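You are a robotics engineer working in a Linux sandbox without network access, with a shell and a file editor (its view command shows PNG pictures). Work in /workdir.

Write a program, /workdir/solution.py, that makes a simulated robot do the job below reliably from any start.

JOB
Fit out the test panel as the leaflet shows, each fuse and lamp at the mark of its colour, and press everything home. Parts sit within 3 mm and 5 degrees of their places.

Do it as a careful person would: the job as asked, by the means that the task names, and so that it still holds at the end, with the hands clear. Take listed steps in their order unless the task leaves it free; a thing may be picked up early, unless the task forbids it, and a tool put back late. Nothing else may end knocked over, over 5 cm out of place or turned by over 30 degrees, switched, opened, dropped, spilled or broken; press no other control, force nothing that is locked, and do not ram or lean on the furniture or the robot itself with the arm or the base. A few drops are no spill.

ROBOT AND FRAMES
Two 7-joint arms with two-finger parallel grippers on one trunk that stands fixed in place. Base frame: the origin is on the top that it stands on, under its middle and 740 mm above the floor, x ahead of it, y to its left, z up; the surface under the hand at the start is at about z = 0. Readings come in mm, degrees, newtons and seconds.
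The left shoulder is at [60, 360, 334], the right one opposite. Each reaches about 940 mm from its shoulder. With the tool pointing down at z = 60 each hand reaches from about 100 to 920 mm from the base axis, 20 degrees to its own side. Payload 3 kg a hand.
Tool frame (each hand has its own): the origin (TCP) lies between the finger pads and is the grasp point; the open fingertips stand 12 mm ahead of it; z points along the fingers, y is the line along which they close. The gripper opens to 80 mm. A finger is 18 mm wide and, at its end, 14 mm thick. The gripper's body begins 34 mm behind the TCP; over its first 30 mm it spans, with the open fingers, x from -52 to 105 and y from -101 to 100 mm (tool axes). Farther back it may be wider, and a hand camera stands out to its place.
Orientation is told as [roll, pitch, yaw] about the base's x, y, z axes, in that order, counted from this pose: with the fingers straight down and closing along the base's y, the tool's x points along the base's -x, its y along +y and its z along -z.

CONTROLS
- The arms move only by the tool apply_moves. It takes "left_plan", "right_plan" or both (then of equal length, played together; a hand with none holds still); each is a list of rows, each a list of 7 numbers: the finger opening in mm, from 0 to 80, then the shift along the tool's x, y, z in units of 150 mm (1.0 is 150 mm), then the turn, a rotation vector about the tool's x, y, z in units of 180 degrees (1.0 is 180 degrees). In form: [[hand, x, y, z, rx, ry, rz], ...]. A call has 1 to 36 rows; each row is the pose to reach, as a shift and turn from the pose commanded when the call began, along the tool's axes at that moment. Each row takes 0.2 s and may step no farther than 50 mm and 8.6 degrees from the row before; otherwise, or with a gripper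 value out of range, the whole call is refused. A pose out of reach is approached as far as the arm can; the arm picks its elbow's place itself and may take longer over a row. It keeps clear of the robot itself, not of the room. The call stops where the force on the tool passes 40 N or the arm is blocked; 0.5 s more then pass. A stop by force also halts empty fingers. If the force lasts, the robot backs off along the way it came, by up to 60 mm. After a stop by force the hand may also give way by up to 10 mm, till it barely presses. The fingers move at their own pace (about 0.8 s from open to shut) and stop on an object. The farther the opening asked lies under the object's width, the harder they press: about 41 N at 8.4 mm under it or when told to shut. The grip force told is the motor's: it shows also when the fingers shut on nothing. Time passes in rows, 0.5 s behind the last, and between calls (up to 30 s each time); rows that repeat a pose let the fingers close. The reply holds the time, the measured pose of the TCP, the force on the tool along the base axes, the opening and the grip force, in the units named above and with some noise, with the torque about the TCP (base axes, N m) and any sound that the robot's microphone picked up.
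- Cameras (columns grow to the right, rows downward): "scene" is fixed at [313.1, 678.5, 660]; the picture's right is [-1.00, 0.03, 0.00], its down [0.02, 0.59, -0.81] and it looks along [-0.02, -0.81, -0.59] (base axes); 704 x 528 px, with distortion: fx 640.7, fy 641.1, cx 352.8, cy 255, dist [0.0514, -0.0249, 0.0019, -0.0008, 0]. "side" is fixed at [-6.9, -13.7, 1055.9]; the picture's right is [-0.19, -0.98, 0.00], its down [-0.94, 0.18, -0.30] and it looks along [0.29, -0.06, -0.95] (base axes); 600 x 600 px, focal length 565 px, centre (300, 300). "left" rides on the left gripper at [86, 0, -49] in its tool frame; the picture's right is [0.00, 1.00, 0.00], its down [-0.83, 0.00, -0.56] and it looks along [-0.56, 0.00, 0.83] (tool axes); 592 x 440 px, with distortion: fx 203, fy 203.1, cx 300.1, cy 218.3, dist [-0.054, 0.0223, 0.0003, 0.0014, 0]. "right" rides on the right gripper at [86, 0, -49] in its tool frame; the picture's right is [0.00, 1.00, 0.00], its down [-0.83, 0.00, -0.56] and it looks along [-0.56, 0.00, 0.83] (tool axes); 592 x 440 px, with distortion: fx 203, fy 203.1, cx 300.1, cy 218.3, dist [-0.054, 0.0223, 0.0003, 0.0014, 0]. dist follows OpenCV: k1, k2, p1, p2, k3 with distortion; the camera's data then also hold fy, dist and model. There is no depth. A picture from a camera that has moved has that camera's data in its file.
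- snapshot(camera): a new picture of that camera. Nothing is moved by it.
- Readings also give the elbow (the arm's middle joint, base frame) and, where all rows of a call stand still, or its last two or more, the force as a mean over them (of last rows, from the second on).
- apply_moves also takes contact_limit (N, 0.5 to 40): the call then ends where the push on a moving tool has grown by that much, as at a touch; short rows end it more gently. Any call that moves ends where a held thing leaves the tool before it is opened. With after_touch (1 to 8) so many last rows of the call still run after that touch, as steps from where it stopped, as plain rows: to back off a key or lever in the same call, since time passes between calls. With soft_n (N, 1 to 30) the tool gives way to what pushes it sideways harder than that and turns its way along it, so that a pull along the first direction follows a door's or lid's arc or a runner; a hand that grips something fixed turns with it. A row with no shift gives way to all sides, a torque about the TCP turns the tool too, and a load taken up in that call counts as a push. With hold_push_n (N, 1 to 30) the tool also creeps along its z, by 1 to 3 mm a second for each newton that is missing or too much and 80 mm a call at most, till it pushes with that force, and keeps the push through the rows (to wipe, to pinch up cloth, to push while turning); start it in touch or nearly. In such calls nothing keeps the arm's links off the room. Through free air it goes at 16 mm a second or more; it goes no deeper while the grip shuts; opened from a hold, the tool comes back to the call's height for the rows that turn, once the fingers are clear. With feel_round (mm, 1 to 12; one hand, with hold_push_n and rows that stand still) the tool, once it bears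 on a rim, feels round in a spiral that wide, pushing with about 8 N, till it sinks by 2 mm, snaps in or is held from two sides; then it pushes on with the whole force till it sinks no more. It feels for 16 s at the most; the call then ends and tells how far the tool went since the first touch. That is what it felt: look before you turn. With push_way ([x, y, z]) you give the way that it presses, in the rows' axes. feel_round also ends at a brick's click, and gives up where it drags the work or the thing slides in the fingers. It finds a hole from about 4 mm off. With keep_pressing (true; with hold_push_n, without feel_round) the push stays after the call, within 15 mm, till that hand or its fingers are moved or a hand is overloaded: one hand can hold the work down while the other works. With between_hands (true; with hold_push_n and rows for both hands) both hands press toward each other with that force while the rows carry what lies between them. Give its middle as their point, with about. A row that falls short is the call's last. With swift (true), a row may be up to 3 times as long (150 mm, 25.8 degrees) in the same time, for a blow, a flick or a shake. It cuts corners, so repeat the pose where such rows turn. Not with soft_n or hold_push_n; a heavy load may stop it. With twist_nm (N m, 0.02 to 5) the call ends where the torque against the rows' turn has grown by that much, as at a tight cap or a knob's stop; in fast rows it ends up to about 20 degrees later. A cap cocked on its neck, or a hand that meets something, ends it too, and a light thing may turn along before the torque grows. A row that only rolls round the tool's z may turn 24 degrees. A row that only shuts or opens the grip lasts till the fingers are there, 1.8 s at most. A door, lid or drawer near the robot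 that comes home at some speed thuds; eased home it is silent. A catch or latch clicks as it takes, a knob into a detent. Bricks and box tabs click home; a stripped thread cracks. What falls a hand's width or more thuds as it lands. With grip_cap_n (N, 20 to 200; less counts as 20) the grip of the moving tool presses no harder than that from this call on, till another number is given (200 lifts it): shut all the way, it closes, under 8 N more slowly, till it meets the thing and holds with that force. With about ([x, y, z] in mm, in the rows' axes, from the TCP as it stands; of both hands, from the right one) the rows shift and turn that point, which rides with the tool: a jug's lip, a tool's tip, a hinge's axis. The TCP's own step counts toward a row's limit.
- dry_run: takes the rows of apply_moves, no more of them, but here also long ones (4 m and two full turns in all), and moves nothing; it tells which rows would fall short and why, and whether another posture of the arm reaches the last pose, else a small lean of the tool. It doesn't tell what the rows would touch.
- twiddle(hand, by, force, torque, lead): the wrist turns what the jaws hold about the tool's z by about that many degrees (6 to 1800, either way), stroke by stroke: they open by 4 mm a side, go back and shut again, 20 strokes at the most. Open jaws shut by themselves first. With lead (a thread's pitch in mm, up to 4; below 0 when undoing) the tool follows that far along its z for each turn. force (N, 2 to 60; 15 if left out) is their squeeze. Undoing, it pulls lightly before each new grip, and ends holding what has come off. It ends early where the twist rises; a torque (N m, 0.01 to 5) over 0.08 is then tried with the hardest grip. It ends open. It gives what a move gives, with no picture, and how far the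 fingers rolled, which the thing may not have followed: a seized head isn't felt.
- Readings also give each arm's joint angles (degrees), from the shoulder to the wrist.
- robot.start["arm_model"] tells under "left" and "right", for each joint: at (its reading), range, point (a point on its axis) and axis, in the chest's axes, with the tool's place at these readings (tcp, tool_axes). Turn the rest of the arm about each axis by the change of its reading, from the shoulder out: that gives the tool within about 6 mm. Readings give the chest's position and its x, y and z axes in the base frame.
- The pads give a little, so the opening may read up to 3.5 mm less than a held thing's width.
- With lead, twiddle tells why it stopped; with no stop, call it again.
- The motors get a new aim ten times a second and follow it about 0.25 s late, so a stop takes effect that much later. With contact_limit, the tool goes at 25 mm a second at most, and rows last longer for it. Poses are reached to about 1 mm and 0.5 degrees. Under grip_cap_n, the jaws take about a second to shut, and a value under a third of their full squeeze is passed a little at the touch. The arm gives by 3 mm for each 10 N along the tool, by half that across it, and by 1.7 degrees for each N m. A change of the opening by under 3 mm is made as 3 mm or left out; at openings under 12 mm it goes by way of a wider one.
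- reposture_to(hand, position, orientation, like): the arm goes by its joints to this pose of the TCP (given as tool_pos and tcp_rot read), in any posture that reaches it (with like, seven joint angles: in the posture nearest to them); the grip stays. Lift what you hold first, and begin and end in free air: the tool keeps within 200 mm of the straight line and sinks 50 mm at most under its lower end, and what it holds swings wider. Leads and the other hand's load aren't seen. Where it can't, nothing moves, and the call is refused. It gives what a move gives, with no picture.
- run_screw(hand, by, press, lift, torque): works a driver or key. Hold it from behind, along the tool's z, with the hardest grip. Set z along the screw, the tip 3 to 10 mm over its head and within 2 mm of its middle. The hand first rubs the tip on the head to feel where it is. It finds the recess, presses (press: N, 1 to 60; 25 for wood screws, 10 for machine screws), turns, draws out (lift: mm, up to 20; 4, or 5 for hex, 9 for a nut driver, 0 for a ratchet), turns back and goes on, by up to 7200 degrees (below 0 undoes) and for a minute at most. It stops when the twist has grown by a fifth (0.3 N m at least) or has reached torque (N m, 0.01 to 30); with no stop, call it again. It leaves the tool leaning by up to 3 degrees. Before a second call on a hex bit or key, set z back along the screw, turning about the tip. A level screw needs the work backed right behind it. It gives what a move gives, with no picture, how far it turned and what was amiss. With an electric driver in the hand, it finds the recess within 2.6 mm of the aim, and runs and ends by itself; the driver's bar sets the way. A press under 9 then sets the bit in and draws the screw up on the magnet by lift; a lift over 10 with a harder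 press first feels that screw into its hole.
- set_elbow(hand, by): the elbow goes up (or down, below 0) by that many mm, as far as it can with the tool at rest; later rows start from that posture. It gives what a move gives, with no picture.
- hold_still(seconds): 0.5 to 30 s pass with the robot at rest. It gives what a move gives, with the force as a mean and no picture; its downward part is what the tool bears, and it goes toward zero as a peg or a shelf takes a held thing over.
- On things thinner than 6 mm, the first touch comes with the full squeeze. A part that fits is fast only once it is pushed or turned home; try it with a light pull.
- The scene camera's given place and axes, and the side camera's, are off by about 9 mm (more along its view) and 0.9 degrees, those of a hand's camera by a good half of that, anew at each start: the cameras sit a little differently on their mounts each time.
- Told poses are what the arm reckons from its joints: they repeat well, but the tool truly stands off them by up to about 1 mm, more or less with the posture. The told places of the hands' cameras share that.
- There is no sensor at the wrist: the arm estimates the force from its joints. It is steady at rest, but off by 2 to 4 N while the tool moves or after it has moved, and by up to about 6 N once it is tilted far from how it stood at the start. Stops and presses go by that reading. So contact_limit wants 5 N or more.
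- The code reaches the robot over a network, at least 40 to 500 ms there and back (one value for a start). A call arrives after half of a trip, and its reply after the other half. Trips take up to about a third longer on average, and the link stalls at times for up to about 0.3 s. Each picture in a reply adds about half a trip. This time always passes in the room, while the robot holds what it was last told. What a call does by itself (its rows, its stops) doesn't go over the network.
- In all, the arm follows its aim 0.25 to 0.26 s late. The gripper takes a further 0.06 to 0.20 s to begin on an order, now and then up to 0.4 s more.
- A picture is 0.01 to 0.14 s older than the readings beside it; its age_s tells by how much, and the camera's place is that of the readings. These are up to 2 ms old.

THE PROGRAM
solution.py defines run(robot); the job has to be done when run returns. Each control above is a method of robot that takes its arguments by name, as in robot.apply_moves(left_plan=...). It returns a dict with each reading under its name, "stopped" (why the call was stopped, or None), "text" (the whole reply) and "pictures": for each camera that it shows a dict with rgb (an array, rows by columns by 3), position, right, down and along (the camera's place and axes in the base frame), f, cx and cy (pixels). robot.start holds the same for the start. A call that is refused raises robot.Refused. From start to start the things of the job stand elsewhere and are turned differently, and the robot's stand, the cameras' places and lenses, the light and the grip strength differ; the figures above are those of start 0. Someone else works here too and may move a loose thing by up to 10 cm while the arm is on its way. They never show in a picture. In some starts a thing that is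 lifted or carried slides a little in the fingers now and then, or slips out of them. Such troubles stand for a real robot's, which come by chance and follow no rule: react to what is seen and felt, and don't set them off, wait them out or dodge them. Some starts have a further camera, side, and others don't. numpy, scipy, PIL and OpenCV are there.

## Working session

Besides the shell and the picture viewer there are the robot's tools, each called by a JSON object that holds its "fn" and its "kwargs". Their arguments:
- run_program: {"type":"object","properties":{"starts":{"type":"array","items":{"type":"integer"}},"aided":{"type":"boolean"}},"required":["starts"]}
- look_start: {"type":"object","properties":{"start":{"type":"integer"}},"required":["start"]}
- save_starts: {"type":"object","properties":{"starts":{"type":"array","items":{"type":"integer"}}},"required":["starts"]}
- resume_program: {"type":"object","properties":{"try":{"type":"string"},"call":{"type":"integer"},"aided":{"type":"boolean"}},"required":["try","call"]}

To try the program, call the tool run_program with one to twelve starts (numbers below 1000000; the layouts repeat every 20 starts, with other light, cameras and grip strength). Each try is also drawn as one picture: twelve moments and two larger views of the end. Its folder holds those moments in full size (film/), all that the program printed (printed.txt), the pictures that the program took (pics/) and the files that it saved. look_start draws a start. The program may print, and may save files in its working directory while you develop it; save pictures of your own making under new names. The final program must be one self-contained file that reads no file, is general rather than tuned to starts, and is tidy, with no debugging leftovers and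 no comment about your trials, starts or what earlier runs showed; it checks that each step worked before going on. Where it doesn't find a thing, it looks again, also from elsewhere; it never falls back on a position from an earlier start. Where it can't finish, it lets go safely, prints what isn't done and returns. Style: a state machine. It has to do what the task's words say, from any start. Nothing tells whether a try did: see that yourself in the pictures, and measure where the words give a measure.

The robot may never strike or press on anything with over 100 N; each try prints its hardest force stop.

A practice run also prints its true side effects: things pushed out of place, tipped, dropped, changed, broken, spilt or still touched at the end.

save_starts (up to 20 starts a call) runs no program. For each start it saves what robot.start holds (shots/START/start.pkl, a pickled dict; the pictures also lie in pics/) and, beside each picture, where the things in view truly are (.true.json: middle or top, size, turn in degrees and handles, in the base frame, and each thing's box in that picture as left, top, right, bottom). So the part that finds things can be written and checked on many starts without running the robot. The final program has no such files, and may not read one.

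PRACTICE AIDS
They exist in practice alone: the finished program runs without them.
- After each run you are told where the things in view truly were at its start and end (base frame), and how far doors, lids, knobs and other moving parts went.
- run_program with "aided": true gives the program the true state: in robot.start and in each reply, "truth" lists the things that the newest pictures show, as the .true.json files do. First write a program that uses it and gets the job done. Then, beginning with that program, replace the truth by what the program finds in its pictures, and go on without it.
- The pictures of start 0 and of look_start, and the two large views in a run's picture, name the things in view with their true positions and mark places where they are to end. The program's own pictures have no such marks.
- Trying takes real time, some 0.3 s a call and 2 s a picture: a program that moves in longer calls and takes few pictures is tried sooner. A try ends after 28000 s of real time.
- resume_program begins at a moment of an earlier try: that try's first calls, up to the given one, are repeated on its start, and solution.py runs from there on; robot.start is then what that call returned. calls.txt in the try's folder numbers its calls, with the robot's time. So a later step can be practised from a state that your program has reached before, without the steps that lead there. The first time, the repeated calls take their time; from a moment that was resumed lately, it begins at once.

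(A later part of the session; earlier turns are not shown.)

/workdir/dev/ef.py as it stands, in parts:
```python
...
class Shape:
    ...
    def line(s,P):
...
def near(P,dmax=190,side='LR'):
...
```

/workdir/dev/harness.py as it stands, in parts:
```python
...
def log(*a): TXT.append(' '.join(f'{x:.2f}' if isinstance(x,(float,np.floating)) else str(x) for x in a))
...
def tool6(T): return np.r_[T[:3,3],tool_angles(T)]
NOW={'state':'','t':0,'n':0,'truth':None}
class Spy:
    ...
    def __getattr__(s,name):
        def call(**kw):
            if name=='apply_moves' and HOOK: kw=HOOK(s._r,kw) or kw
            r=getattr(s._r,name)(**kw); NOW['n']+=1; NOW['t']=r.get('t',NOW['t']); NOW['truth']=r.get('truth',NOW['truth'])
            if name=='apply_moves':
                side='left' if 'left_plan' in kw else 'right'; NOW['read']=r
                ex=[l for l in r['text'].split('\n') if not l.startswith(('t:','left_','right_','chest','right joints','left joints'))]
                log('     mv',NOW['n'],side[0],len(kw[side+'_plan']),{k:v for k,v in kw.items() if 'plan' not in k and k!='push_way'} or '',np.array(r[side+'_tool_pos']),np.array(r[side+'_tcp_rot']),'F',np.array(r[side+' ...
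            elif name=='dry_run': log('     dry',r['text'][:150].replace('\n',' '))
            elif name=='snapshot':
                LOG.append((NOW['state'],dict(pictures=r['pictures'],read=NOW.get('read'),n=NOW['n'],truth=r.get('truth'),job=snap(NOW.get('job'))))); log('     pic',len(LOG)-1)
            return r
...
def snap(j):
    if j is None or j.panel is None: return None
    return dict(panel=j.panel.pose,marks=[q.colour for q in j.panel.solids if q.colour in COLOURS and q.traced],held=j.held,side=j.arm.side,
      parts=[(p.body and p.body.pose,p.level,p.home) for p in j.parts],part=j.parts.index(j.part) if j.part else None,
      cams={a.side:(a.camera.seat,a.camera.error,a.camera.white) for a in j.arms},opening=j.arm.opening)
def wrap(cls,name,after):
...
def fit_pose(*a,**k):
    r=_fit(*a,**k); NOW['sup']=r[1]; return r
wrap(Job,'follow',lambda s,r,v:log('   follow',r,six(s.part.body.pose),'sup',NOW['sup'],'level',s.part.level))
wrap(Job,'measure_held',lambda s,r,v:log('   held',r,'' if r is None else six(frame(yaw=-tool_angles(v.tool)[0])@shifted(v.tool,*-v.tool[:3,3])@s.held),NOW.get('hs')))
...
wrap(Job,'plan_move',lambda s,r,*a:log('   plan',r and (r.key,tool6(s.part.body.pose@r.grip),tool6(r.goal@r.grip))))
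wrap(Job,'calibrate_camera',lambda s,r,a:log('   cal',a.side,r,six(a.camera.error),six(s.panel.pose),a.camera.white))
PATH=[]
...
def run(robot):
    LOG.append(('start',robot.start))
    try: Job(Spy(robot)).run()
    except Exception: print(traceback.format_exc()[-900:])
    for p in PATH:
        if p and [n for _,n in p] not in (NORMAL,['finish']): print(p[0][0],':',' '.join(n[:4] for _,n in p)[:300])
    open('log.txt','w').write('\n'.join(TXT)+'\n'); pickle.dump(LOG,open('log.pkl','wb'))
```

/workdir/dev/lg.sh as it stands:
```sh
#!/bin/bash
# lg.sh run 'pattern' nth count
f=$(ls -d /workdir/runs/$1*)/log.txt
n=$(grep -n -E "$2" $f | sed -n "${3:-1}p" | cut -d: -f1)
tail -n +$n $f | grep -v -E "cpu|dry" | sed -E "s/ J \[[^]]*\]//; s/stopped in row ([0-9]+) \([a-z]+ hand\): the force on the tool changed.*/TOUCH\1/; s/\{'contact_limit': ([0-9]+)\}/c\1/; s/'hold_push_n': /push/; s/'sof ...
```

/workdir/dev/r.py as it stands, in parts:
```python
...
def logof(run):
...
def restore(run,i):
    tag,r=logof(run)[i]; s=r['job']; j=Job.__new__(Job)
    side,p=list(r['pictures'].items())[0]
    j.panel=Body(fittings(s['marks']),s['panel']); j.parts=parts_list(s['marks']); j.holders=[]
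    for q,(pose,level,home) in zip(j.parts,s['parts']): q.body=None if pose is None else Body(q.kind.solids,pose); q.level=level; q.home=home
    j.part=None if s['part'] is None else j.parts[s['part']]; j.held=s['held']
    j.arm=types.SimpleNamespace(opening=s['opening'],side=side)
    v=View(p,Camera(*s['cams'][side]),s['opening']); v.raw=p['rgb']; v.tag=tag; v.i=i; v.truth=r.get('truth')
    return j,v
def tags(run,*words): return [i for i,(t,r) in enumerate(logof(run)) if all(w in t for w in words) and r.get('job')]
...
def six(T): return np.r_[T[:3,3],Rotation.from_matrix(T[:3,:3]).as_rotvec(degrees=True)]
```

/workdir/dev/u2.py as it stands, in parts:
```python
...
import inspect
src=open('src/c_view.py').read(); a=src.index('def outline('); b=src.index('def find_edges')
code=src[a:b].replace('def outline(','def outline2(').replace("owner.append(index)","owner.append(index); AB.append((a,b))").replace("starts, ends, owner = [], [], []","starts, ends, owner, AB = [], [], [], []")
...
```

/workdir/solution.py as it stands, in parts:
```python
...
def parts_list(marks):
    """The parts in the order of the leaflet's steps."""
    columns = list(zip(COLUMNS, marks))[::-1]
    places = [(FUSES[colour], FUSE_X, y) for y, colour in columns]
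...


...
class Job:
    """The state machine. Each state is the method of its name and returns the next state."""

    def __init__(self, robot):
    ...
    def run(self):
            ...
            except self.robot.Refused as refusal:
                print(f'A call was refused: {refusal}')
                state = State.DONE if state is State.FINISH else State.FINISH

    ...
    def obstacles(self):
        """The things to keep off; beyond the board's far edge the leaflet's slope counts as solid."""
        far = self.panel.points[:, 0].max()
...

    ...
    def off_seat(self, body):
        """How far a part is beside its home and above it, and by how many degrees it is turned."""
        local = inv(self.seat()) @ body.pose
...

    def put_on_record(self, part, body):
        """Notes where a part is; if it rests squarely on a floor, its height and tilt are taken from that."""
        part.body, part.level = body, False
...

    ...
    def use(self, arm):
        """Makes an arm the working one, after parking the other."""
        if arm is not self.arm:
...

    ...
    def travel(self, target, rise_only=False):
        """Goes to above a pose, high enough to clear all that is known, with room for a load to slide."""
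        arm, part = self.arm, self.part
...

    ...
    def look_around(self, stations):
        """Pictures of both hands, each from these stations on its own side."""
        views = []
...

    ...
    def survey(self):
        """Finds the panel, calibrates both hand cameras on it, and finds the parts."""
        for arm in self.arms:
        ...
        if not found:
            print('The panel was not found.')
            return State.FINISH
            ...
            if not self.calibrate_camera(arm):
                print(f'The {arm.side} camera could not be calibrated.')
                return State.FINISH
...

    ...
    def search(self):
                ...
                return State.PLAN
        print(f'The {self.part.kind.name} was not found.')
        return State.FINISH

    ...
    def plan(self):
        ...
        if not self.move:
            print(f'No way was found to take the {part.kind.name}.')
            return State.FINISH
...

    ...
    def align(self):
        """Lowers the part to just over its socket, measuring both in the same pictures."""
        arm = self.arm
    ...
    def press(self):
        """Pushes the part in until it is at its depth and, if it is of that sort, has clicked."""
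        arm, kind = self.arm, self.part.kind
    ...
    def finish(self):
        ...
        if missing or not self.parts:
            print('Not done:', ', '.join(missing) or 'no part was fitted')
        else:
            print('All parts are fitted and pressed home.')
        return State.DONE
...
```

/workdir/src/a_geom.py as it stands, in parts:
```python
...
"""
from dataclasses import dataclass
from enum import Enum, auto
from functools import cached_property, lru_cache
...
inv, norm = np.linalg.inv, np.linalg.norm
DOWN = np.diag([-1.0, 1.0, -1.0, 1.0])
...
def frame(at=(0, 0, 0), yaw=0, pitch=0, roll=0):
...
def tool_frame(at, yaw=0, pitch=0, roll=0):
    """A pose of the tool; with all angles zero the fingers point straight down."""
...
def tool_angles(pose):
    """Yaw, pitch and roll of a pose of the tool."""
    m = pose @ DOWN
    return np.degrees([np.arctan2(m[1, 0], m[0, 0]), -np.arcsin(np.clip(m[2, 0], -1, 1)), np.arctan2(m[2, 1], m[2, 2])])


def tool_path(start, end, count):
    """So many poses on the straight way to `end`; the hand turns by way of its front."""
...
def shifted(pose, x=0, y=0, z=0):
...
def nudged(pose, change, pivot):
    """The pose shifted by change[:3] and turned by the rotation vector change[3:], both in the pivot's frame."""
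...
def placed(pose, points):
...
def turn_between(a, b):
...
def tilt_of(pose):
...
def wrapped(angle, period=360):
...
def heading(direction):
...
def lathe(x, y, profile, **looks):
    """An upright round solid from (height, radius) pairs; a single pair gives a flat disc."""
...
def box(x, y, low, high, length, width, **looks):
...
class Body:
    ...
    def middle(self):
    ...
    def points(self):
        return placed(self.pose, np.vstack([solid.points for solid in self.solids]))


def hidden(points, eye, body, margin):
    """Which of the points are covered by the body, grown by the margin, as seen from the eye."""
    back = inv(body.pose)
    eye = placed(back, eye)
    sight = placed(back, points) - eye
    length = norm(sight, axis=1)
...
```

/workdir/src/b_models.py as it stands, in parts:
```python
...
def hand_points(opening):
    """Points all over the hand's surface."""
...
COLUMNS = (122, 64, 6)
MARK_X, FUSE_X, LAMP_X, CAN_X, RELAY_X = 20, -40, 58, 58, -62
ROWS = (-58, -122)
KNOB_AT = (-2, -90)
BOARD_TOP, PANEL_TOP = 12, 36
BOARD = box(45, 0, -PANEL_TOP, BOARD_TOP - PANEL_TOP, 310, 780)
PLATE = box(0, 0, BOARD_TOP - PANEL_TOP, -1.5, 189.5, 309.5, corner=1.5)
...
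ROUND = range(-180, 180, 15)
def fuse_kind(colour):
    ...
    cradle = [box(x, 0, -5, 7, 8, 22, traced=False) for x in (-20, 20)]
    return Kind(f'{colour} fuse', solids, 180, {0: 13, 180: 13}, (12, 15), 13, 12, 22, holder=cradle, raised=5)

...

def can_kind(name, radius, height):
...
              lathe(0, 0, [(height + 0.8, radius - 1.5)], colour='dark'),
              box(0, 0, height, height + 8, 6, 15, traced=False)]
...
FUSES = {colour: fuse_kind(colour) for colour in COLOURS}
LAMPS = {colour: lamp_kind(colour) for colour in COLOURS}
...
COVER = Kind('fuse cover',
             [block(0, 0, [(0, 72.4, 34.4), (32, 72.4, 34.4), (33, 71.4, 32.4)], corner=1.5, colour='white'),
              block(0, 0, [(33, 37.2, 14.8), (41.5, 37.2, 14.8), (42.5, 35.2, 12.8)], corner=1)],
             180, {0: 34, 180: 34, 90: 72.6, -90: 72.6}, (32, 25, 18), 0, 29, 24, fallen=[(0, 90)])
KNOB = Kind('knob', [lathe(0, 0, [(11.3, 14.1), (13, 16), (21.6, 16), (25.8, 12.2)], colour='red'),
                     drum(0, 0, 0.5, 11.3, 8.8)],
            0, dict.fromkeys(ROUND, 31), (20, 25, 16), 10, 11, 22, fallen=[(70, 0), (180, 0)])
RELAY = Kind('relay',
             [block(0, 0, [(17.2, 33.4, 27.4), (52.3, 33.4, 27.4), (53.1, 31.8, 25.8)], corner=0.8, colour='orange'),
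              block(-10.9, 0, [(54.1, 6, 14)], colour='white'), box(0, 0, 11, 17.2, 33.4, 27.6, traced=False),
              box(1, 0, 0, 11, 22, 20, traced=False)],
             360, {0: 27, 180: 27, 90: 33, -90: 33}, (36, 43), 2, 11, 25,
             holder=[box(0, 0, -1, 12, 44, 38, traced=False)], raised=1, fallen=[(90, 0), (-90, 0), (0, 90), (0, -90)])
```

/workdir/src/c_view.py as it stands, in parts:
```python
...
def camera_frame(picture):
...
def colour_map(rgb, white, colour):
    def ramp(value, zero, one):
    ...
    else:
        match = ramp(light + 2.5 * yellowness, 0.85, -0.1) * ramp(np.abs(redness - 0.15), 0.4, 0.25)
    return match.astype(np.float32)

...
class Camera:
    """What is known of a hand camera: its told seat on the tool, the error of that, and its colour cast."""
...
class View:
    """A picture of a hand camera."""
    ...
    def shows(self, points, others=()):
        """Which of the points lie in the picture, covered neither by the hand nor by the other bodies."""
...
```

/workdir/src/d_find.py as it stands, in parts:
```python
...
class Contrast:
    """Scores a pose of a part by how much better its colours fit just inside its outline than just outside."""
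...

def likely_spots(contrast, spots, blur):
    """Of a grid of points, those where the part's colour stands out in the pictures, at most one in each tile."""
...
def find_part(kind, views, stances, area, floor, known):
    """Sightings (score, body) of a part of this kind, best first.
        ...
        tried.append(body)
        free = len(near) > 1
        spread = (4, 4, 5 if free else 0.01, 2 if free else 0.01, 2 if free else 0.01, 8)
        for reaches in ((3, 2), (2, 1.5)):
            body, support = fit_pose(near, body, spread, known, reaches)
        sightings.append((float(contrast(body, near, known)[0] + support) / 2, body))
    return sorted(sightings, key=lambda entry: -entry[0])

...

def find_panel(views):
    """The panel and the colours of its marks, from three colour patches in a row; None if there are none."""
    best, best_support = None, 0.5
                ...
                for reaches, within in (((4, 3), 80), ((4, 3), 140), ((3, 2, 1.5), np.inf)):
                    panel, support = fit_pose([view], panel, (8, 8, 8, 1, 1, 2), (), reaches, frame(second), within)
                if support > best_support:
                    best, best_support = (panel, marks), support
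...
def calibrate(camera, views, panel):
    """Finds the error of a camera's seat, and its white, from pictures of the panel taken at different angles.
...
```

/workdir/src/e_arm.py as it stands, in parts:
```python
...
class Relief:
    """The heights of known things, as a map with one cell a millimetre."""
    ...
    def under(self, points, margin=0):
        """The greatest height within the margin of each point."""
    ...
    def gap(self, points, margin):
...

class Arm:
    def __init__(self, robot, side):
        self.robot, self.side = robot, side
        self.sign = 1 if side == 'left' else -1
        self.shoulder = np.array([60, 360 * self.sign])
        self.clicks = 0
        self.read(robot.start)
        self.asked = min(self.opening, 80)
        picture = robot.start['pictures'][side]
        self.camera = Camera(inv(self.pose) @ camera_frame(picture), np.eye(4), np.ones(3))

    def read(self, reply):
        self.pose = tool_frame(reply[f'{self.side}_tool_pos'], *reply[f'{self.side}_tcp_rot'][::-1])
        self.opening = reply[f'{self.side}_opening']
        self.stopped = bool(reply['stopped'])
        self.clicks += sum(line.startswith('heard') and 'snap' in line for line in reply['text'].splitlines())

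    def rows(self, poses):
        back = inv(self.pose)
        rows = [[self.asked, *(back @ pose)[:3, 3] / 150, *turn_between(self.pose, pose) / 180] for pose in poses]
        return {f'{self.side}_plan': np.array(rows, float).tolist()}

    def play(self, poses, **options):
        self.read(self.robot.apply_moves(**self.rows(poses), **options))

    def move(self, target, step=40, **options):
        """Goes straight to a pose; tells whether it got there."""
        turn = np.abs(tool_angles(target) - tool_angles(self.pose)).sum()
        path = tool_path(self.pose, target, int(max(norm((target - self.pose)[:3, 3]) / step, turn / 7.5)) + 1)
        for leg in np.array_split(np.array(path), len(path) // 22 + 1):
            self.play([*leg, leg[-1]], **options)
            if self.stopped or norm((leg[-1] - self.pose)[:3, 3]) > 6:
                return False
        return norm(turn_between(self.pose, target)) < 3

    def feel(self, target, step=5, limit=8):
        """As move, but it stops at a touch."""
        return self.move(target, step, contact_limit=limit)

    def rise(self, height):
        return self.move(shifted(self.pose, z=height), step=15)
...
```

```bash
cd /workdir && python - <<'EOF'
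s=open('src/a_geom.py').read()
s=s.replace('''from dataclasses import dataclass
''','''import heapq
from dataclasses import dataclass, field
''')
s=s.replace('''    """Yaw, pitch and roll of a pose of the tool."""
    m = pose @ DOWN
    return np.degrees([np.arctan2(m[1, 0], m[0, 0]), -np.arcsin(np.clip(m[2, 0], -1, 1)), np.arctan2(m[2, 1], m[2, 2])])
''','''    """Yaw, pitch and roll of a pose of the tool, or of a stack of poses."""
    m = np.moveaxis(pose @ DOWN, (-2, -1), (0, 1))
    return np.degrees([np.arctan2(m[1, 0], m[0, 0]), -np.arcsin(m[2, 0].clip(-1, 1)), np.arctan2(m[2, 1], m[2, 2])])
''')
open('src/a_geom.py','w').write(s)

s=open('src/b_models.py').read()
s=s.replace('''def can_kind(name, radius, height):
    solids = [lathe(0, 0, [(0, radius), (height - 0.9, radius), (height, radius - 0.9)], colour='dark'),
              lathe(0, 0, [(height + 0.8, radius - 1.5)], colour='dark'),''','''def can_kind(name, radius, height, side, top):
    solids = [lathe(0, 0, [(0, radius), (height - 0.9, radius), (height, radius - 0.9)], colour=side),
              lathe(0, 0, [(height + 0.8, radius - 1.5)], colour=top, traced=bool(top)),''')
s=s.replace("BIG_CAN, SMALL_CAN = can_kind('big capacitor', 17.4, 62.3), can_kind('small capacitor', 12.9, 50.1)","BIG_CAN = can_kind('big capacitor', 17.4, 62.3, 'grey', 'black')\nSMALL_CAN = can_kind('small capacitor', 12.9, 50.3, 'black', None)")
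s=s.replace("(12, 15), 13, 12, 22","(12,), 13, 12, 22")
s=s.replace("fallen=[(70, 0), (180, 0)]","fallen=[(90, 0), (60, 0), (180, 0)]")
open('src/b_models.py','w').write(s)

s=open('src/c_view.py').read()
s=s.replace('''    else:
        match = ramp(light + 2.5''','''    elif colour == 'black':
        match = ramp(light, -0.1, -1.0) * ramp(redness, 0.65, 0.5)
    else:
        match = ramp(light + 2.5''')
open('src/c_view.py','w').write(s)

s=open('src/d_find.py').read()
s=s.replace('''def likely_spots(''','''def sighting(kind, body, views, others, slack, loose=True):
    """(score, body): a part fitted to the pictures from a pose that is right within about `slack`.

    Unless it is `loose`, its height and tilt are taken as they are.
    """
    spin = 4 if kind.period or tilt_of(body.pose) > 20 else 0.01
    spread = (slack, slack, *((slack, 4, 4) if loose else (0.01,) * 3), spin)
    for reaches in ((4, 3), (2, 1.5)):
        body, support = fit_pose(views, body, spread, others, reaches)
    return float(Contrast(kind.solids, views, others)(body, views, others)[0] + support) / 2, body


def likely_spots(''')
s=s.replace('''        free = len(near) > 1
        spread = (4, 4, 5 if free else 0.01, 2 if free else 0.01, 2 if free else 0.01, 8)
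        for reaches in ((3, 2), (2, 1.5)):
            body, support = fit_pose(near, body, spread, known, reaches)
        sightings.append((float(contrast(body, near, known)[0] + support) / 2, body))
''','''        sightings.append(sighting(kind, body, near, known, 4, loose=len(near) > 1))
''')
s=s.replace('''def find_panel(views):
    """The panel and the colours of its marks, from three colour patches in a row; None if there are none."""''','''def find_panel(views, fitted=()):
    """The panel and the colours of its marks, from three colour patches in a row; None if there are none.

    `fitted` are the parts that are on it, in its own frame.
    """''')
s=s.replace('''                    panel, support = fit_pose([view], panel, (8, 8, 8, 1, 1, 2), (), reaches, frame(second), within)
''','''                    parts = [Body(part.solids, panel.pose @ part.pose) for part in fitted]
                    panel, support = fit_pose([view], panel, (8, 8, 8, 1, 1, 2), parts, reaches, frame(second), within)
''')
open('src/d_find.py','w').write(s)

s=open('src/e_arm.py').read()
a=s.index('class Arm:')
s=s[:a]+'''class Arm:
    """One arm. `pose` is where its tool reads, `aim` where it is commanded to be."""

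    def __init__(self, robot, side):
        self.robot, self.side = robot, side
        self.sign = 1 if side == 'left' else -1
        self.shoulder = np.array([60, 360 * self.sign])
        self.clicks = 0
        self.read(robot.start)
        self.aim, self.asked = self.pose, min(self.opening, 80)
        picture = robot.start['pictures'][side]
        self.camera = Camera(inv(self.pose) @ camera_frame(picture), np.eye(4), np.ones(3))

    def read(self, reply):
        self.pose = tool_frame(reply[f'{self.side}_tool_pos'], *reply[f'{self.side}_tcp_rot'][::-1])
        self.opening = reply[f'{self.side}_opening']
        self.stopped = bool(reply['stopped'])
        self.clicks += any(line.startswith('heard') and 'snap' in line for line in reply['text'].splitlines())

    def rows(self, poses):
        back = inv(self.aim)
        rows = [[self.asked, *(back @ pose)[:3, 3] / 150, *turn_between(self.aim, pose) / 180] for pose in poses]
        return {f'{self.side}_plan': np.array(rows, float).tolist()}

    def play(self, poses, **options):
        """Plays rows. Small misses are mostly noise, so they move the reckoned aim only in part."""
        self.read(self.robot.apply_moves(**self.rows(poses), **options))
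        last = poses[-1]
        miss = np.r_[(inv(last) @ self.pose)[:3, 3], turn_between(last, self.pose)]
        self.aim = self.pose if self.stopped or np.abs(miss).max() > 1 else nudged(last, 0.3 * miss, last)

    def move(self, target, step=40, **options):
        """Goes straight to a pose; tells whether it got there."""
        turn = np.abs(tool_angles(target) - tool_angles(self.aim)).sum()
        path = tool_path(self.aim, target, int(max(norm((target - self.aim)[:3, 3]) / step, turn / 7.5)) + 1)
        for leg in np.array_split(np.array(path), len(path) // 22 + 1):
            self.play([*leg, leg[-1]], **options)
            if self.stopped or norm((leg[-1] - self.pose)[:3, 3]) > 6:
                return False
        return norm(turn_between(self.pose, target)) < 3

    def feel(self, target, step=5, limit=8):
        """As move, but it stops at a touch."""
        return self.move(target, step, contact_limit=limit)

    def rise(self, height):
        return self.move(shifted(self.aim, z=height), step=15)

    def set_fingers(self, opening):
        self.asked = min(opening, 80)
        self.play([self.aim] * 3)

    def push_down(self, force, rows, **options):
        self.play([self.aim] * rows, hold_push_n=force, push_way=(-self.aim[2, :3]).tolist(), **options)

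    def ease(self):
        """Takes most of the push off the tool."""
        self.push_down(5, 6, soft_n=3)

    def reaches(self, stops):
        """Whether the arm could go through these poses in turn."""
        path = [pose for start, end in zip([self.aim, *stops], stops) for pose in tool_path(start, end, 3)]
        try:
            return 'every row is in reach' in self.robot.dry_run(**self.rows(path))['text']
        except self.robot.Refused:
            return False

    def look(self):
        return View(self.robot.snapshot(camera=self.side)['pictures'][self.side], self.camera, self.opening)

    def lookout(self, x, y, z=240):
        return tool_frame((x, y, z), pitch=25)

    def strain(self, tools):
        """How awkward poses of the tool are for this arm; infinite where they are out of the question."""
        yaw, pitch, roll = tool_angles(tools)
        wrist = norm(tools[..., :2, 3] - 300 * tools[..., :2, 2] - self.shoulder, axis=-1)
        cost = np.abs(wrist - wrist.clip(330, 620)) + 0.5 * np.abs(pitch - 15) + 0.2 * np.abs(yaw) + np.abs(roll)
        return np.where((np.abs(yaw) < 155) & (-45 < pitch) & (pitch < 75) & (np.abs(roll) < 25), cost, np.inf)


# ---------------------------------------------------------------- planning

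SPARE_AT_PICK, SPARE_AT_PLACE = 14, 8       # how much wider than the part the fingers stand


@dataclass
class Route:
    """How a part is to be moved: by which arm, held how, and to which pose."""
    arm: Arm
    grip: np.ndarray        # the tool in the part's frame
    width: float
    goal: np.ndarray


def hand_at(tool, opening):
    return placed(tool, hand_points(round(min(opening, 80))))


def crowding(tool, opening, relief):
    """A cost for the hand being close to things; infinite where it would touch them."""
    points = hand_at(tool, opening)
    return next((cost for margin, room, cost in ((6, 4, 0), (3, 2.5, 12), (2, 1, 40))
                 if relief.gap(points, margin) > room), np.inf)


def grips_of(kind):
    """Ways to hold a part, as (cost, the tool in the part's frame, width)."""
    for (turn, width), (rank, height), pitch, back in product(kind.widths.items(), enumerate(kind.grips),
                                                              range(-120, 121, 5), (0, 3, 6)):
        cost = 15 * rank + 3 * back + 60 * (width > 60) + (0.02 if kind.period else 0) * abs(turn % 180)
        yield cost, tool_frame((0, 0, height), turn, pitch) @ frame((0, 0, -back)), width


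def find_route(arms, kind, body, goals, relief, failed):
    """The handiest route that takes a part to one of the goals, given as (cost, pose); None if there is none.

    Routes are ranked by strain first; the slower checks are made only on those that come up on top.
    `failed` lists picks, as (arm, tool), that went wrong; picks like those are the last choice.
    """
    costs, grips, widths = map(np.array, zip(*grips_of(kind)))
    extras, places = map(np.array, zip(*goals))
    picks, itself = body.pose @ grips, Relief([body])
    queue = []
    for number, arm in enumerate(arms):
        at_pick = costs + arm.strain(picks)
        for tool in (tool for other, tool in failed if other is arm):
            at_pick += 80 * ((picks[:, :3, :3] * tool[:3, :3]).sum((1, 2)) > 2.93)
        for grip in np.flatnonzero(at_pick < np.inf):
            totals = at_pick[grip] + extras + arm.strain(places @ grips[grip])
            queue += [(totals[goal], 0, number, grip, goal) for goal in np.flatnonzero(totals < np.inf)]

    @lru_cache(None)
    def pick_crowding(grip):
        opening = widths[grip] + SPARE_AT_PICK
        in_the_way = any(hidden_in(body, hand_at(picks[grip], opening)))
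        return np.inf if in_the_way else crowding(picks[grip], opening, relief)

    @lru_cache(None)
    def can_pick(number, grip):
        return arms[number].reaches([shifted(picks[grip], z=80), picks[grip]])

    heapq.heapify(queue)
    asked = 0
    while queue and asked + can_pick.cache_info().misses < 250:
        cost, stage, number, grip, goal = heapq.heappop(queue)
        pick, place = picks[grip], places[goal] @ grips[grip]
        if stage < 2:
            cost += crowding(place, widths[grip] + SPARE_AT_PLACE, relief) if stage else pick_crowding(grip)
            if cost < np.inf:
                heapq.heappush(queue, (cost, stage + 1, number, grip, goal))
        elif can_pick(number, grip):
            asked += 1
            if arms[number].reaches([shifted(pick, z=80), pick, shifted(pick, z=80), shifted(place, z=80), place]):
                return Route(arms[number], grips[grip], widths[grip], places[goal])
    return None
'''
s=s.replace("    picks, itself = body.pose @ grips, Relief([body])\n","    picks = body.pose @ grips\n").replace("any(hidden_in(body, hand_at(picks[grip], opening)))","body.contains(hand_at(picks[grip], opening), 1.5).any()")
open('src/e_arm.py','w').write(s)
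s=open('src/a_geom.py').read()
s=s.replace('''for solid in self.solids]))

''','''for solid in self.solids]))

    def contains(self, points, margin):
        local = placed(inv(self.pose), points)
        return np.any([(local @ solid.planes[:, :3].T + solid.planes[:, 3]).max(1) < margin
                       for solid in self.solids if solid.planes is not None], axis=0)

''',1)
open('src/a_geom.py','w').write(s)
EOF
cat > src/f_job.py <<'EOF'


# ---------------------------------------------------------------- the job

@dataclass(eq=False)
class Part:
    kind: Kind
    seat: np.ndarray        # its home in the panel's frame
    body: Body = None       # where it is; None while it is missing
    level: bool = False     # it rests squarely on a floor of known height
    home: bool = False
    tries: int = 0
    not_at: list = field(default_factory=list)      # places where a close look did not show it


def parts_list(marks):
    """The parts in the order of the leaflet's steps."""
    columns = list(zip(COLUMNS, marks))[::-1]
    places = [(FUSES[colour], FUSE_X, y) for y, colour in columns]
    places += [(COVER, FUSE_X, y) for y, _ in columns]
    places += [(LAMPS[colour], LAMP_X, y) for y, colour in columns]
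    places += [(SMALL_CAN, CAN_X, ROWS[1]), (BIG_CAN, CAN_X, ROWS[0]), (KNOB, *KNOB_AT)]
    places += [(RELAY, RELAY_X, y) for y in ROWS]
    return [Part(kind, frame((x, y, kind.seated))) for kind, x, y in places]


class State(Enum):
    SURVEY = auto()
    NEXT_PART = auto()
    SEARCH = auto()
    PLAN = auto()
    APPROACH = auto()
    GRASP = auto()
    LIFT = auto()
    CARRY = auto()
    ALIGN = auto()
    PRESS = auto()
    RELEASE = auto()
    VERIFY = auto()
    SET_DOWN = auto()
    PUT_BACK = auto()
    DROPPED = auto()
    FIND_PANEL_AGAIN = auto()
    FINISH = auto()
    DONE = auto()


SEEN = 0.45             # least score of a sighting
MOST_TRIES = 30
REST = (370, 420)
LOOKOUTS = ([(340, 160), (380, 300), (340, 440)],
            [(450, 20), (280, 20), (280, 230), (450, 230), (450, 560), (280, 560)])
CALIBRATION_ANGLES = ((0, 15), (-40, 15), (0, 0), (40, 15), (0, 35))


class Job:
    """The state machine. Each state is the method of its name and returns the next state."""

    def __init__(self, robot):
        self.robot = robot
        self.arms = [Arm(robot, side) for side in ('left', 'right')]
        self.arm = self.arms[0]
        self.panel = self.board = None
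        self.parts, self.holders = [], []
        self.part = self.route = None
        self.homeward = False   # the route ends in the part's socket
        self.held = None        # the pose of the part in the tool frame, while it is in the fingers
        self.lost_near = None   # where a part has just gone missing
        self.failed = []        # picks of the part in work that went wrong
        self.seatings = 0

    def run(self):
        state = State.SURVEY
        while state is not State.DONE:
            try:
                state = getattr(self, state.name.lower())()
            except self.robot.Refused as refusal:
                print(f'A call was refused: {refusal}')
                state = State.DONE if state is State.FINISH else State.FINISH

    # ------------------------------------------------------------ what is known

    def others(self, but=None):
        """The panel's fittings and all parts but the one in work, or but the given one."""
        return [self.panel] + [part.body for part in self.parts if part.body and part is not (but or self.part)]

    def floors(self):
        return [self.board, Body([PLATE], self.panel.pose)]

    def obstacles(self):
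        """The things to keep off; beyond the board's far edge the leaflet's slope counts as solid."""
        far = self.board.points[:, 0].max()
        slope = [box(far + 525 + 0.55 * z, 0, 0, z + 20, 1000, 1700) for z in range(0, 260, 20)]
        return self.floors() + self.others() + self.holders + [Body(slope, np.eye(4))]

    def load(self, tool):
        """The held part, with the tool at this pose."""
        return Body(self.part.kind.solids, tool @ self.held)

    def seat(self):
        return self.panel.pose @ self.part.seat

    def goal(self):
        """Where the held part is to go; a socket is taken where it was last seen."""
        if not self.homeward:
            return self.route.goal
        turn = heading((inv(self.seat()) @ self.route.goal)[:3, 0])
        return self.seat() @ frame(yaw=15 * round(turn / 15))

    def goal_tool(self):
        return self.goal() @ inv(self.held)

    def off_seat(self, body):
        """How far a part is beside its home and above it, and by how many degrees it is turned."""
        local = inv(self.seat()) @ body.pose
        shift = placed(local, body.solids[0].middle) - body.solids[0].middle
        period = self.part.kind.period
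        turn = abs(wrapped(heading(local[:3, 0]), period)) if period else 0
        return norm(shift[:2]), shift[2], max(tilt_of(local), turn)

    def move_panel(self, pose):
        for part in self.parts:
            if part.home:
                part.body.pose = pose @ inv(self.panel.pose) @ part.body.pose
        self.panel = Body(self.panel.solids, pose)

    def put_on_record(self, part, body):
        """Notes where a part is; if it rests squarely on a floor, its height and tilt are taken from that."""
        kind = part.kind
        if not kind.period:
            tilt = tilt_of(body.pose)
            body = Body(body.solids, frame(body.pose[:3, 3], heading(body.pose[:3, 2]) if tilt > 7 else 0, tilt))
        part.body, part.level = body, False
        ground = Relief(self.floors()).under(body.middle)
        for stance, raised in product(kind.stances, (kind.raised, 0)):
            axis = 0 if abs(stance[2, 0]) < 0.5 else 2
            yaw = heading(body.pose[:3, axis]) - heading(stance[:3, axis])
            level = Body(body.solids, frame((0, 0, ground + raised), yaw) @ stance)
            level.pose = shifted(level.pose, *(body.middle - level.middle)[:2])
            if norm(turn_between(level.pose, body.pose)) < 7 and abs(level.middle[2] - body.middle[2]) < 2.5:
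                part.body, part.level = level, True
                return

    def lose(self, part):
        part.not_at.append(part.body.middle)
        self.lost_near, part.body = part.body.middle, None

    def free_spots(self):
        """Places on the board to set a part down at, as (cost, point); the roomier, the cheaper."""
        top = self.board.points[:, 2].max()
        relief = Relief(self.obstacles())
        half = np.ptp(BOARD.points[:, :2], axis=0) / 2 - 35
        grid = [BOARD.middle + (x, y, 0) for x, y in product(*map(np.linspace, -half, half, (9, 25)))]
        grid = placed(self.board.pose, grid) * (1, 1, 0) + (0, 0, top)
        room = sum(relief.under(grid, margin) < top + 1 for margin in range(10, 101, 10))
        costs = np.where(room > 3, 6 * (10 - room) + 0.04 * norm(grid - self.part.body.middle, axis=1), np.inf)
        spots = []
        while len(spots) < 14 and costs.min() < np.inf:
            spots.append((costs.min(), grid[costs.argmin()]))
            costs[norm(grid - spots[-1][1], axis=1) < 50] = np.inf
        return spots

    def goal_choices(self):
        """Lists of goals, as (cost, pose), each with whether it is the home. The later lists are detours:
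        to stand a fallen part up, or first to bring it to where, and turn it so that, this can be done."""
        kind, body = self.part.kind, self.part.body
        tilt = tilt_of(body.pose)
        if tilt < 45 and kind.period:
            yield True, [(0, self.seat() @ frame(yaw=yaw)) for yaw in range(0, 360, kind.period)]
        elif tilt < 45:
            yield True, [(0.1 * abs(yaw), self.seat() @ frame(yaw=yaw)) for yaw in ROUND]
        spots = self.free_spots()
        if tilt < 135:
            yield False, [(cost + 0.3 * abs(wrapped(yaw, kind.period or 15)), frame(spot, yaw))
                          for (cost, spot), yaw in product(spots, ROUND)]
        lying = [stance for stance in kind.stances if 45 < tilt_of(stance) < 135]
        if tilt < 135:
            lying = sorted(lying, key=lambda stance: -stance[2, :3] @ body.pose[2, :3])[:1]
        if tilt >= 45:
            yield False, [(cost + 0.3 * abs(yaw) + 100 * (norm(spot - body.middle) < 40),
                           frame(spot, 180 + yaw - heading(stance[:3, 2])) @ stance)
                          for (cost, spot), stance, yaw in product(spots, lying, range(-90, 91, 15))]

    # ------------------------------------------------------------ moving about

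    def use(self, arm):
        """Makes an arm the working one, after parking the other."""
        if arm is not self.arm:
            self.park()
            self.arm = arm

    def park(self):
        self.go(self.arm.lookout(REST[0], self.arm.sign * REST[1]))

    def travel(self, target, rise_only=False):
        """Goes to above a pose, high enough to clear all that is known, with room for a load to slide."""
        arm, part = self.arm, self.part
        height, bodies = target[2, 3], []
        if self.panel:
            bodies = self.obstacles() + ([part.body] if part and part.body and self.held is None else [])
        relief = Relief(bodies)
        for pose in [arm.aim] + tool_path(arm.aim, target, int(norm((target - arm.aim)[:3, 3]) / 15) + 16):
            height = max(height, pose[2, 3] + 12 - relief.gap(hand_at(pose, max(arm.asked, arm.opening)), 10))
            if self.held is not None:
                height = max(height, pose[2, 3] + 26 - relief.gap(self.load(pose).points, 25))
        if height > arm.aim[2, 3] + 3 and not arm.move(shifted(arm.aim, z=height - arm.aim[2, 3]), step=30):
            return False
        return rise_only or arm.move(shifted(target, z=height - target[2, 3]))

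    def go(self, target):
        return self.travel(target) and (self.arm.pose[2, 3] < target[2, 3] + 5 or self.arm.move(target))

    def let_go(self):
        arm = self.arm
        body, self.held = self.load(arm.pose), None
        arm.set_fingers(arm.opening + SPARE_AT_PLACE)
        arm.rise(35)
        return body

    def look_around(self, stations):
        """Pictures of both hands, each from these stations on its own side."""
        views = []
        for arm in sorted(self.arms, key=lambda arm: arm is not self.arm):
            self.use(arm)
            arm.asked = 80
            for x, y in stations:
                self.go(arm.lookout(x, arm.sign * y))
                views.append(arm.look())
        return views

    def look_over(self, point, height):
        """Pictures of the working hand from three sides of a point."""
        views = []
        for x, y in ((40, -60), (90, 0), (40, 60)):
            self.go(self.arm.lookout(np.clip(point[0] + x, 290, 470), point[1] + y, height))
            views.append(self.arm.look())
        return views

    # ------------------------------------------------------------ looking

    def spot_missing(self, views, area, fallen):
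        """Searches the pictures for all missing parts, between the lowest and the highest (x, y) of the area."""
        floor, sightings = Relief(self.floors()), []
        missing = [part for part in self.parts if not part.body]
        known = [self.panel] + [part.body for part in self.parts if part.body]
        for kind in dict.fromkeys(part.kind for part in missing):
            stances = kind.stances if fallen else [frame((0, 0, kind.raised))]
            not_at = [point for part in missing if part.kind is kind for point in part.not_at]
            for score, body in find_part(kind, views, stances, area, floor.under, known):
                if score > SEEN:
                    sightings.append((score - 0.1 * sum(norm(body.middle - point) < 8 for point in not_at), kind, body))
        for _, kind, body in sorted(sightings, key=lambda entry: -entry[0]):
            part = next((part for part in missing if part.kind is kind and not part.body), None)
            if part and all(norm(body.middle - other.body.middle) > 18 for other in self.parts if other.body):
                self.put_on_record(part, body)

    def check_neighbours(self, view):
        """Counts as missing the waiting parts that this picture should show well, but does not."""
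        for part in self.parts:
            if part.body and not part.home and part is not self.part:
                others = self.others(but=part)
                points = part.body.points
                if norm(part.body.middle - view.pose[:3, 3]) < 260 and view.shows(points, others[1:]).mean() > 0.9:
                    score, body = sighting(part.kind, part.body, [view], others, 3, loose=False)
                    if score < 0.7 * SEEN or norm(body.middle - part.body.middle) > 6:
                        self.lose(part)

    def follow(self, views, slack):
        """Finds the part in work again in close pictures; tells how far it was off, or None if it is not there."""
        part, others = self.part, self.others()
        before = part.body
        score, body = sighting(part.kind, before, views, others, slack, loose=len(views) > 1)
        if score < 0.7 and slack > 1:
            stance = shifted(before.pose, *-before.pose[:2, 3])
            area = (before.middle[:2] - 120, before.middle[:2] + 120)
            for rival, elsewhere in find_part(part.kind, views, [stance], area, lambda points: 0, others)[:1]:
                if rival > score + 0.08:
                    score, body = rival, elsewhere
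        if score < (SEEN if slack > 1 else 0.7 * SEEN):
            return None
        part.body = body
        return norm(body.middle - before.middle)

    def measure_held(self, view):
        """Measures how the part sits in the fingers now; tells whether the picture bears that out.

        A slide straight down is tried first; only if that fits badly may the part have shifted and swung too.
        """
        solids, expected = self.part.kind.solids, view.tool @ self.held
        contrast = Contrast(solids, [view], ())
        pivot = frame(view.tool[:3, 3], tool_angles(view.tool)[0])

        def best_of(guesses, spread):
            fits = []
            for slide, swing in guesses:
                guess = Body(solids, nudged(expected, np.array([0, 0, -slide, 0, swing, 0.0]), pivot))
                body, support = fit_pose([view], guess, spread, (), (2.5, 1.5), pivot)
                fits.append(((contrast(body, [view])[0] + 2 * support) / 3 - 0.04 * bool(slide or swing), body))
            return max(fits, key=lambda fit: fit[0])

        score, body = best_of(product(range(-6, 25, 2), [0]), (0.1, 1, 2, 0.2, 0.3, 0.4))
        if score < 0.7:
            loose_score, loose = best_of(product(range(-6, 25, 6), range(-40, 41, 8)), (2, 1, 2, 1, 5, 1))
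            if loose_score > score + 0.1:
                score, body = loose_score, loose
        if score > 0.7 * SEEN:
            self.held = inv(view.tool) @ body.pose
        return score > 0.7 * SEEN

    def measure_panel(self, view, part):
        """Corrects the panel's place by its fittings around the socket in work; tells whether they are there."""
        blockers, fits = self.others()[1:] + [part], []
        for x, y in product((0, -2.5, 2.5), repeat=2):
            guess = Body(self.panel.solids, shifted(self.panel.pose, x, y))
            panel, support = fit_pose([view], guess, (1.5, 1.5, 0.15, 0.01, 0.01, 0.3), blockers,
                                      pivot=frame(self.seat()[:3, 3]), within=130)
            fits.append((support - 0.03 * bool(x or y), panel))
        support, panel = max(fits, key=lambda fit: fit[0])
        if support > 0.55:
            self.move_panel(panel.pose)
        return support > 0.4

    def calibrate_camera(self, arm):
        self.use(arm)
        for distance in (175, 200):
            views = []
            for yaw, pitch in CALIBRATION_ANGLES:
                tool = tool_frame(self.panel.pose[:3, 3], yaw, pitch)
                aim = arm.camera.seat[:3, 3] + distance * np.array([-0.25, 0, 0.97])
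                self.go(tool @ frame(-aim))
                views.append(arm.look())
            panel, support = calibrate(arm.camera, views, self.panel)
            if support > 0.65:
                self.move_panel(frame(panel.pose[:3, 3], heading(panel.pose[:3, 0])))
                return True
        return False

    def board_area(self, margin):
        corners = self.board.points[:, :2]
        return corners.min(0) - margin, corners.max(0) + (min(margin, 20), margin)

    # ------------------------------------------------------------ states: finding things

    def survey(self):
        """Finds the panel, calibrates both hand cameras on it, and finds the parts."""
        for arm in self.arms:
            arm.rise(max(0, 280 - arm.pose[2, 3]))
            arm.move(arm.lookout(REST[0], arm.sign * REST[1], arm.pose[2, 3]))
        views, found = [], None
        for stations in LOOKOUTS:
            views += self.look_around(stations)
            for arm in self.arms:
                pixels = np.vstack([view.rgb.reshape(-1, 3) for view in views if view.camera is arm.camera])
                arm.camera.white = pixels[pixels[:, 2] >= np.percentile(pixels[:, 2], 97)].mean(0)
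            if found := find_panel(views):
                break
        if not found:
            print('The panel was not found.')
            return State.FINISH
        panel, marks = found
        self.panel = Body(panel.solids, frame((*panel.pose[:2, 3], PANEL_TOP), heading(panel.pose[:3, 0])))
        self.board = Body([BOARD], self.panel.pose)
        self.parts = parts_list(marks)
        for arm in sorted(self.arms, key=lambda arm: arm is not self.arm):
            if not self.calibrate_camera(arm):
                print(f'The {arm.side} camera could not be calibrated.')
                return State.FINISH
        for view in views:
            view.maps.clear()
        self.board.pose = self.panel.pose
        self.spot_missing(views, self.board_area(0), fallen=False)
        self.holders = [Body(part.kind.holder, part.body.pose)
                        for part in self.parts if part.level and part.kind.holder]
        return State.NEXT_PART

    def next_part(self):
        self.part = next((part for part in self.parts if not part.home), None)
        self.failed.clear()
        return State.PLAN if self.part else State.FINISH

    def search(self):
        """Looks for missing parts: near where one was lost, then from more and more places."""
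        near, self.lost_near = self.lost_near, None
        if near is not None:
            self.use(min(self.arms, key=lambda arm: norm(near[:2] - arm.shoulder) - 250 * (arm is self.arm)))
            self.arm.asked = 80
            views = self.look_over(near, 170)
            self.check_neighbours(views[1])
            self.lost_near = None
            self.spot_missing(views, (near[:2] - 170, near[:2] + 170), fallen=True)
        for stations, margin in zip(LOOKOUTS, (100, 300)):
            if not all(part.body for part in self.parts):
                self.spot_missing(self.look_around(stations), self.board_area(margin), fallen=True)
        if self.part.body:
            return State.PLAN
        print(f'The {self.part.kind.name} was not found.')
        return State.FINISH

    def find_panel_again(self):
        """The panel is not where it was: finds it from above, with the part still in hand."""
        self.part.tries += 1
        back = inv(self.panel.pose)
        fitted = [Body(part.kind.solids, back @ part.body.pose) for part in self.parts if part.home]
        found = find_panel(self.look_over(placed(self.panel.pose, (MARK_X, COLUMNS[1], 0)), 220), fitted)
        if found:
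            pose = found[0].pose
            self.move_panel(frame((*pose[:2, 3], self.panel.pose[2, 3]), heading(pose[:3, 0])))
        if self.arm.opening < 5:
            return State.DROPPED
        return State.CARRY if self.part.tries < MOST_TRIES else State.PUT_BACK

    # ------------------------------------------------------------ states: taking a part

    def plan(self):
        part = self.part
        part.tries += 1
        if part.tries > MOST_TRIES:
            return State.FINISH
        if not part.body or self.lost_near is not None:
            return State.SEARCH
        relief = Relief(self.obstacles())
        for self.homeward, goals in self.goal_choices():
            self.route = goals and find_route(self.arms, part.kind, part.body, goals, relief, self.failed)
            if self.route:
                self.use(self.route.arm)
                return State.APPROACH
        print(f'No way was found to take the {part.kind.name}.')
        return State.FINISH

    def pick_failed(self):
        self.failed.append((self.arm, self.part.body.pose @ self.route.grip))
        return State.PLAN

    def approach(self):
        """Hovers over the part and looks, until it is seen where the hand expects it."""
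        arm, part = self.arm, self.part
        planned = part.body
        arm.asked = min(self.route.width + SPARE_AT_PICK, 80)
        for _ in range(12):
            pick = part.body.pose @ self.route.grip
            yaw, pitch, _ = tool_angles(pick)
            hover = tool_frame(pick[:3, 3] + (0, 0, 30), yaw, max(pitch, 5))
            views = []
            for side in (0,) if part.level else (-25, 25):
                self.travel(hover @ frame((0, side, 0)))
                views.append(arm.look())
            off = self.follow(views, slack=3)
            self.check_neighbours(views[0])
            if off is None:
                self.lose(part)
            if self.lost_near is not None:
                return State.PLAN
            if norm(part.body.middle - planned.middle) > 5 or norm(turn_between(part.body.pose, planned.pose)) > 6:
                self.put_on_record(part, part.body)
                return State.PLAN
            if off < 1.5:
                return State.GRASP
        return State.PLAN

    def grasp(self):
        arm, part, route = self.arm, self.part, self.route
        target = part.body.pose @ route.grip
        if not self.travel(shifted(target, z=30)):
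            return self.pick_failed()
        height = arm.aim[2, 3]
        arrived = arm.feel(target, limit=10)
        off = self.follow([arm.look()], slack=0.7) if arrived else None
        if off is not None and off < 2:
            arm.set_fingers(0)
            if -4 < arm.opening - route.width < 2.5:
                self.held = inv(arm.pose) @ part.body.pose
                self.held[1, 3] -= placed(self.held, part.body.solids[0].middle)[1]
                self.seatings = 0
                beside, above, turn = self.off_seat(part.body)
                started = self.homeward and beside < 2 and above < part.kind.entry and turn < 8
                return State.PRESS if started else State.LIFT
            arm.set_fingers(route.width + SPARE_AT_PICK)
        arm.rise(height - arm.aim[2, 3])
        return self.pick_failed()

    def lift(self):
        arm = self.arm
        if not arm.feel(shifted(arm.aim, z=18), step=4.5, limit=9) and arm.stopped and arm.opening > 5:
            beside, above, _ = self.off_seat(self.load(arm.pose))
            if self.homeward and beside < 5 and above < self.part.kind.entry:
                return State.PRESS
        if arm.opening > 5:
            self.travel(self.goal_tool(), rise_only=True)
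        return self.grip_trouble(arm.look()) or State.CARRY

    def grip_trouble(self, view):
        """The state to go on with if the part is no longer held in a known way; else None."""
        if self.arm.opening < 5:
            return State.DROPPED
        return None if self.measure_held(view) else State.PUT_BACK

    def carry(self):
        arm = self.arm
        for _ in range(3):
            if self.travel(shifted(self.goal_tool(), z=self.part.kind.entry)):
                return State.ALIGN if self.homeward else State.SET_DOWN
            if trouble := self.grip_trouble(arm.look()):
                return trouble
        self.pick_failed()
        return State.PUT_BACK

    # ------------------------------------------------------------ states: fitting it

    def align(self):
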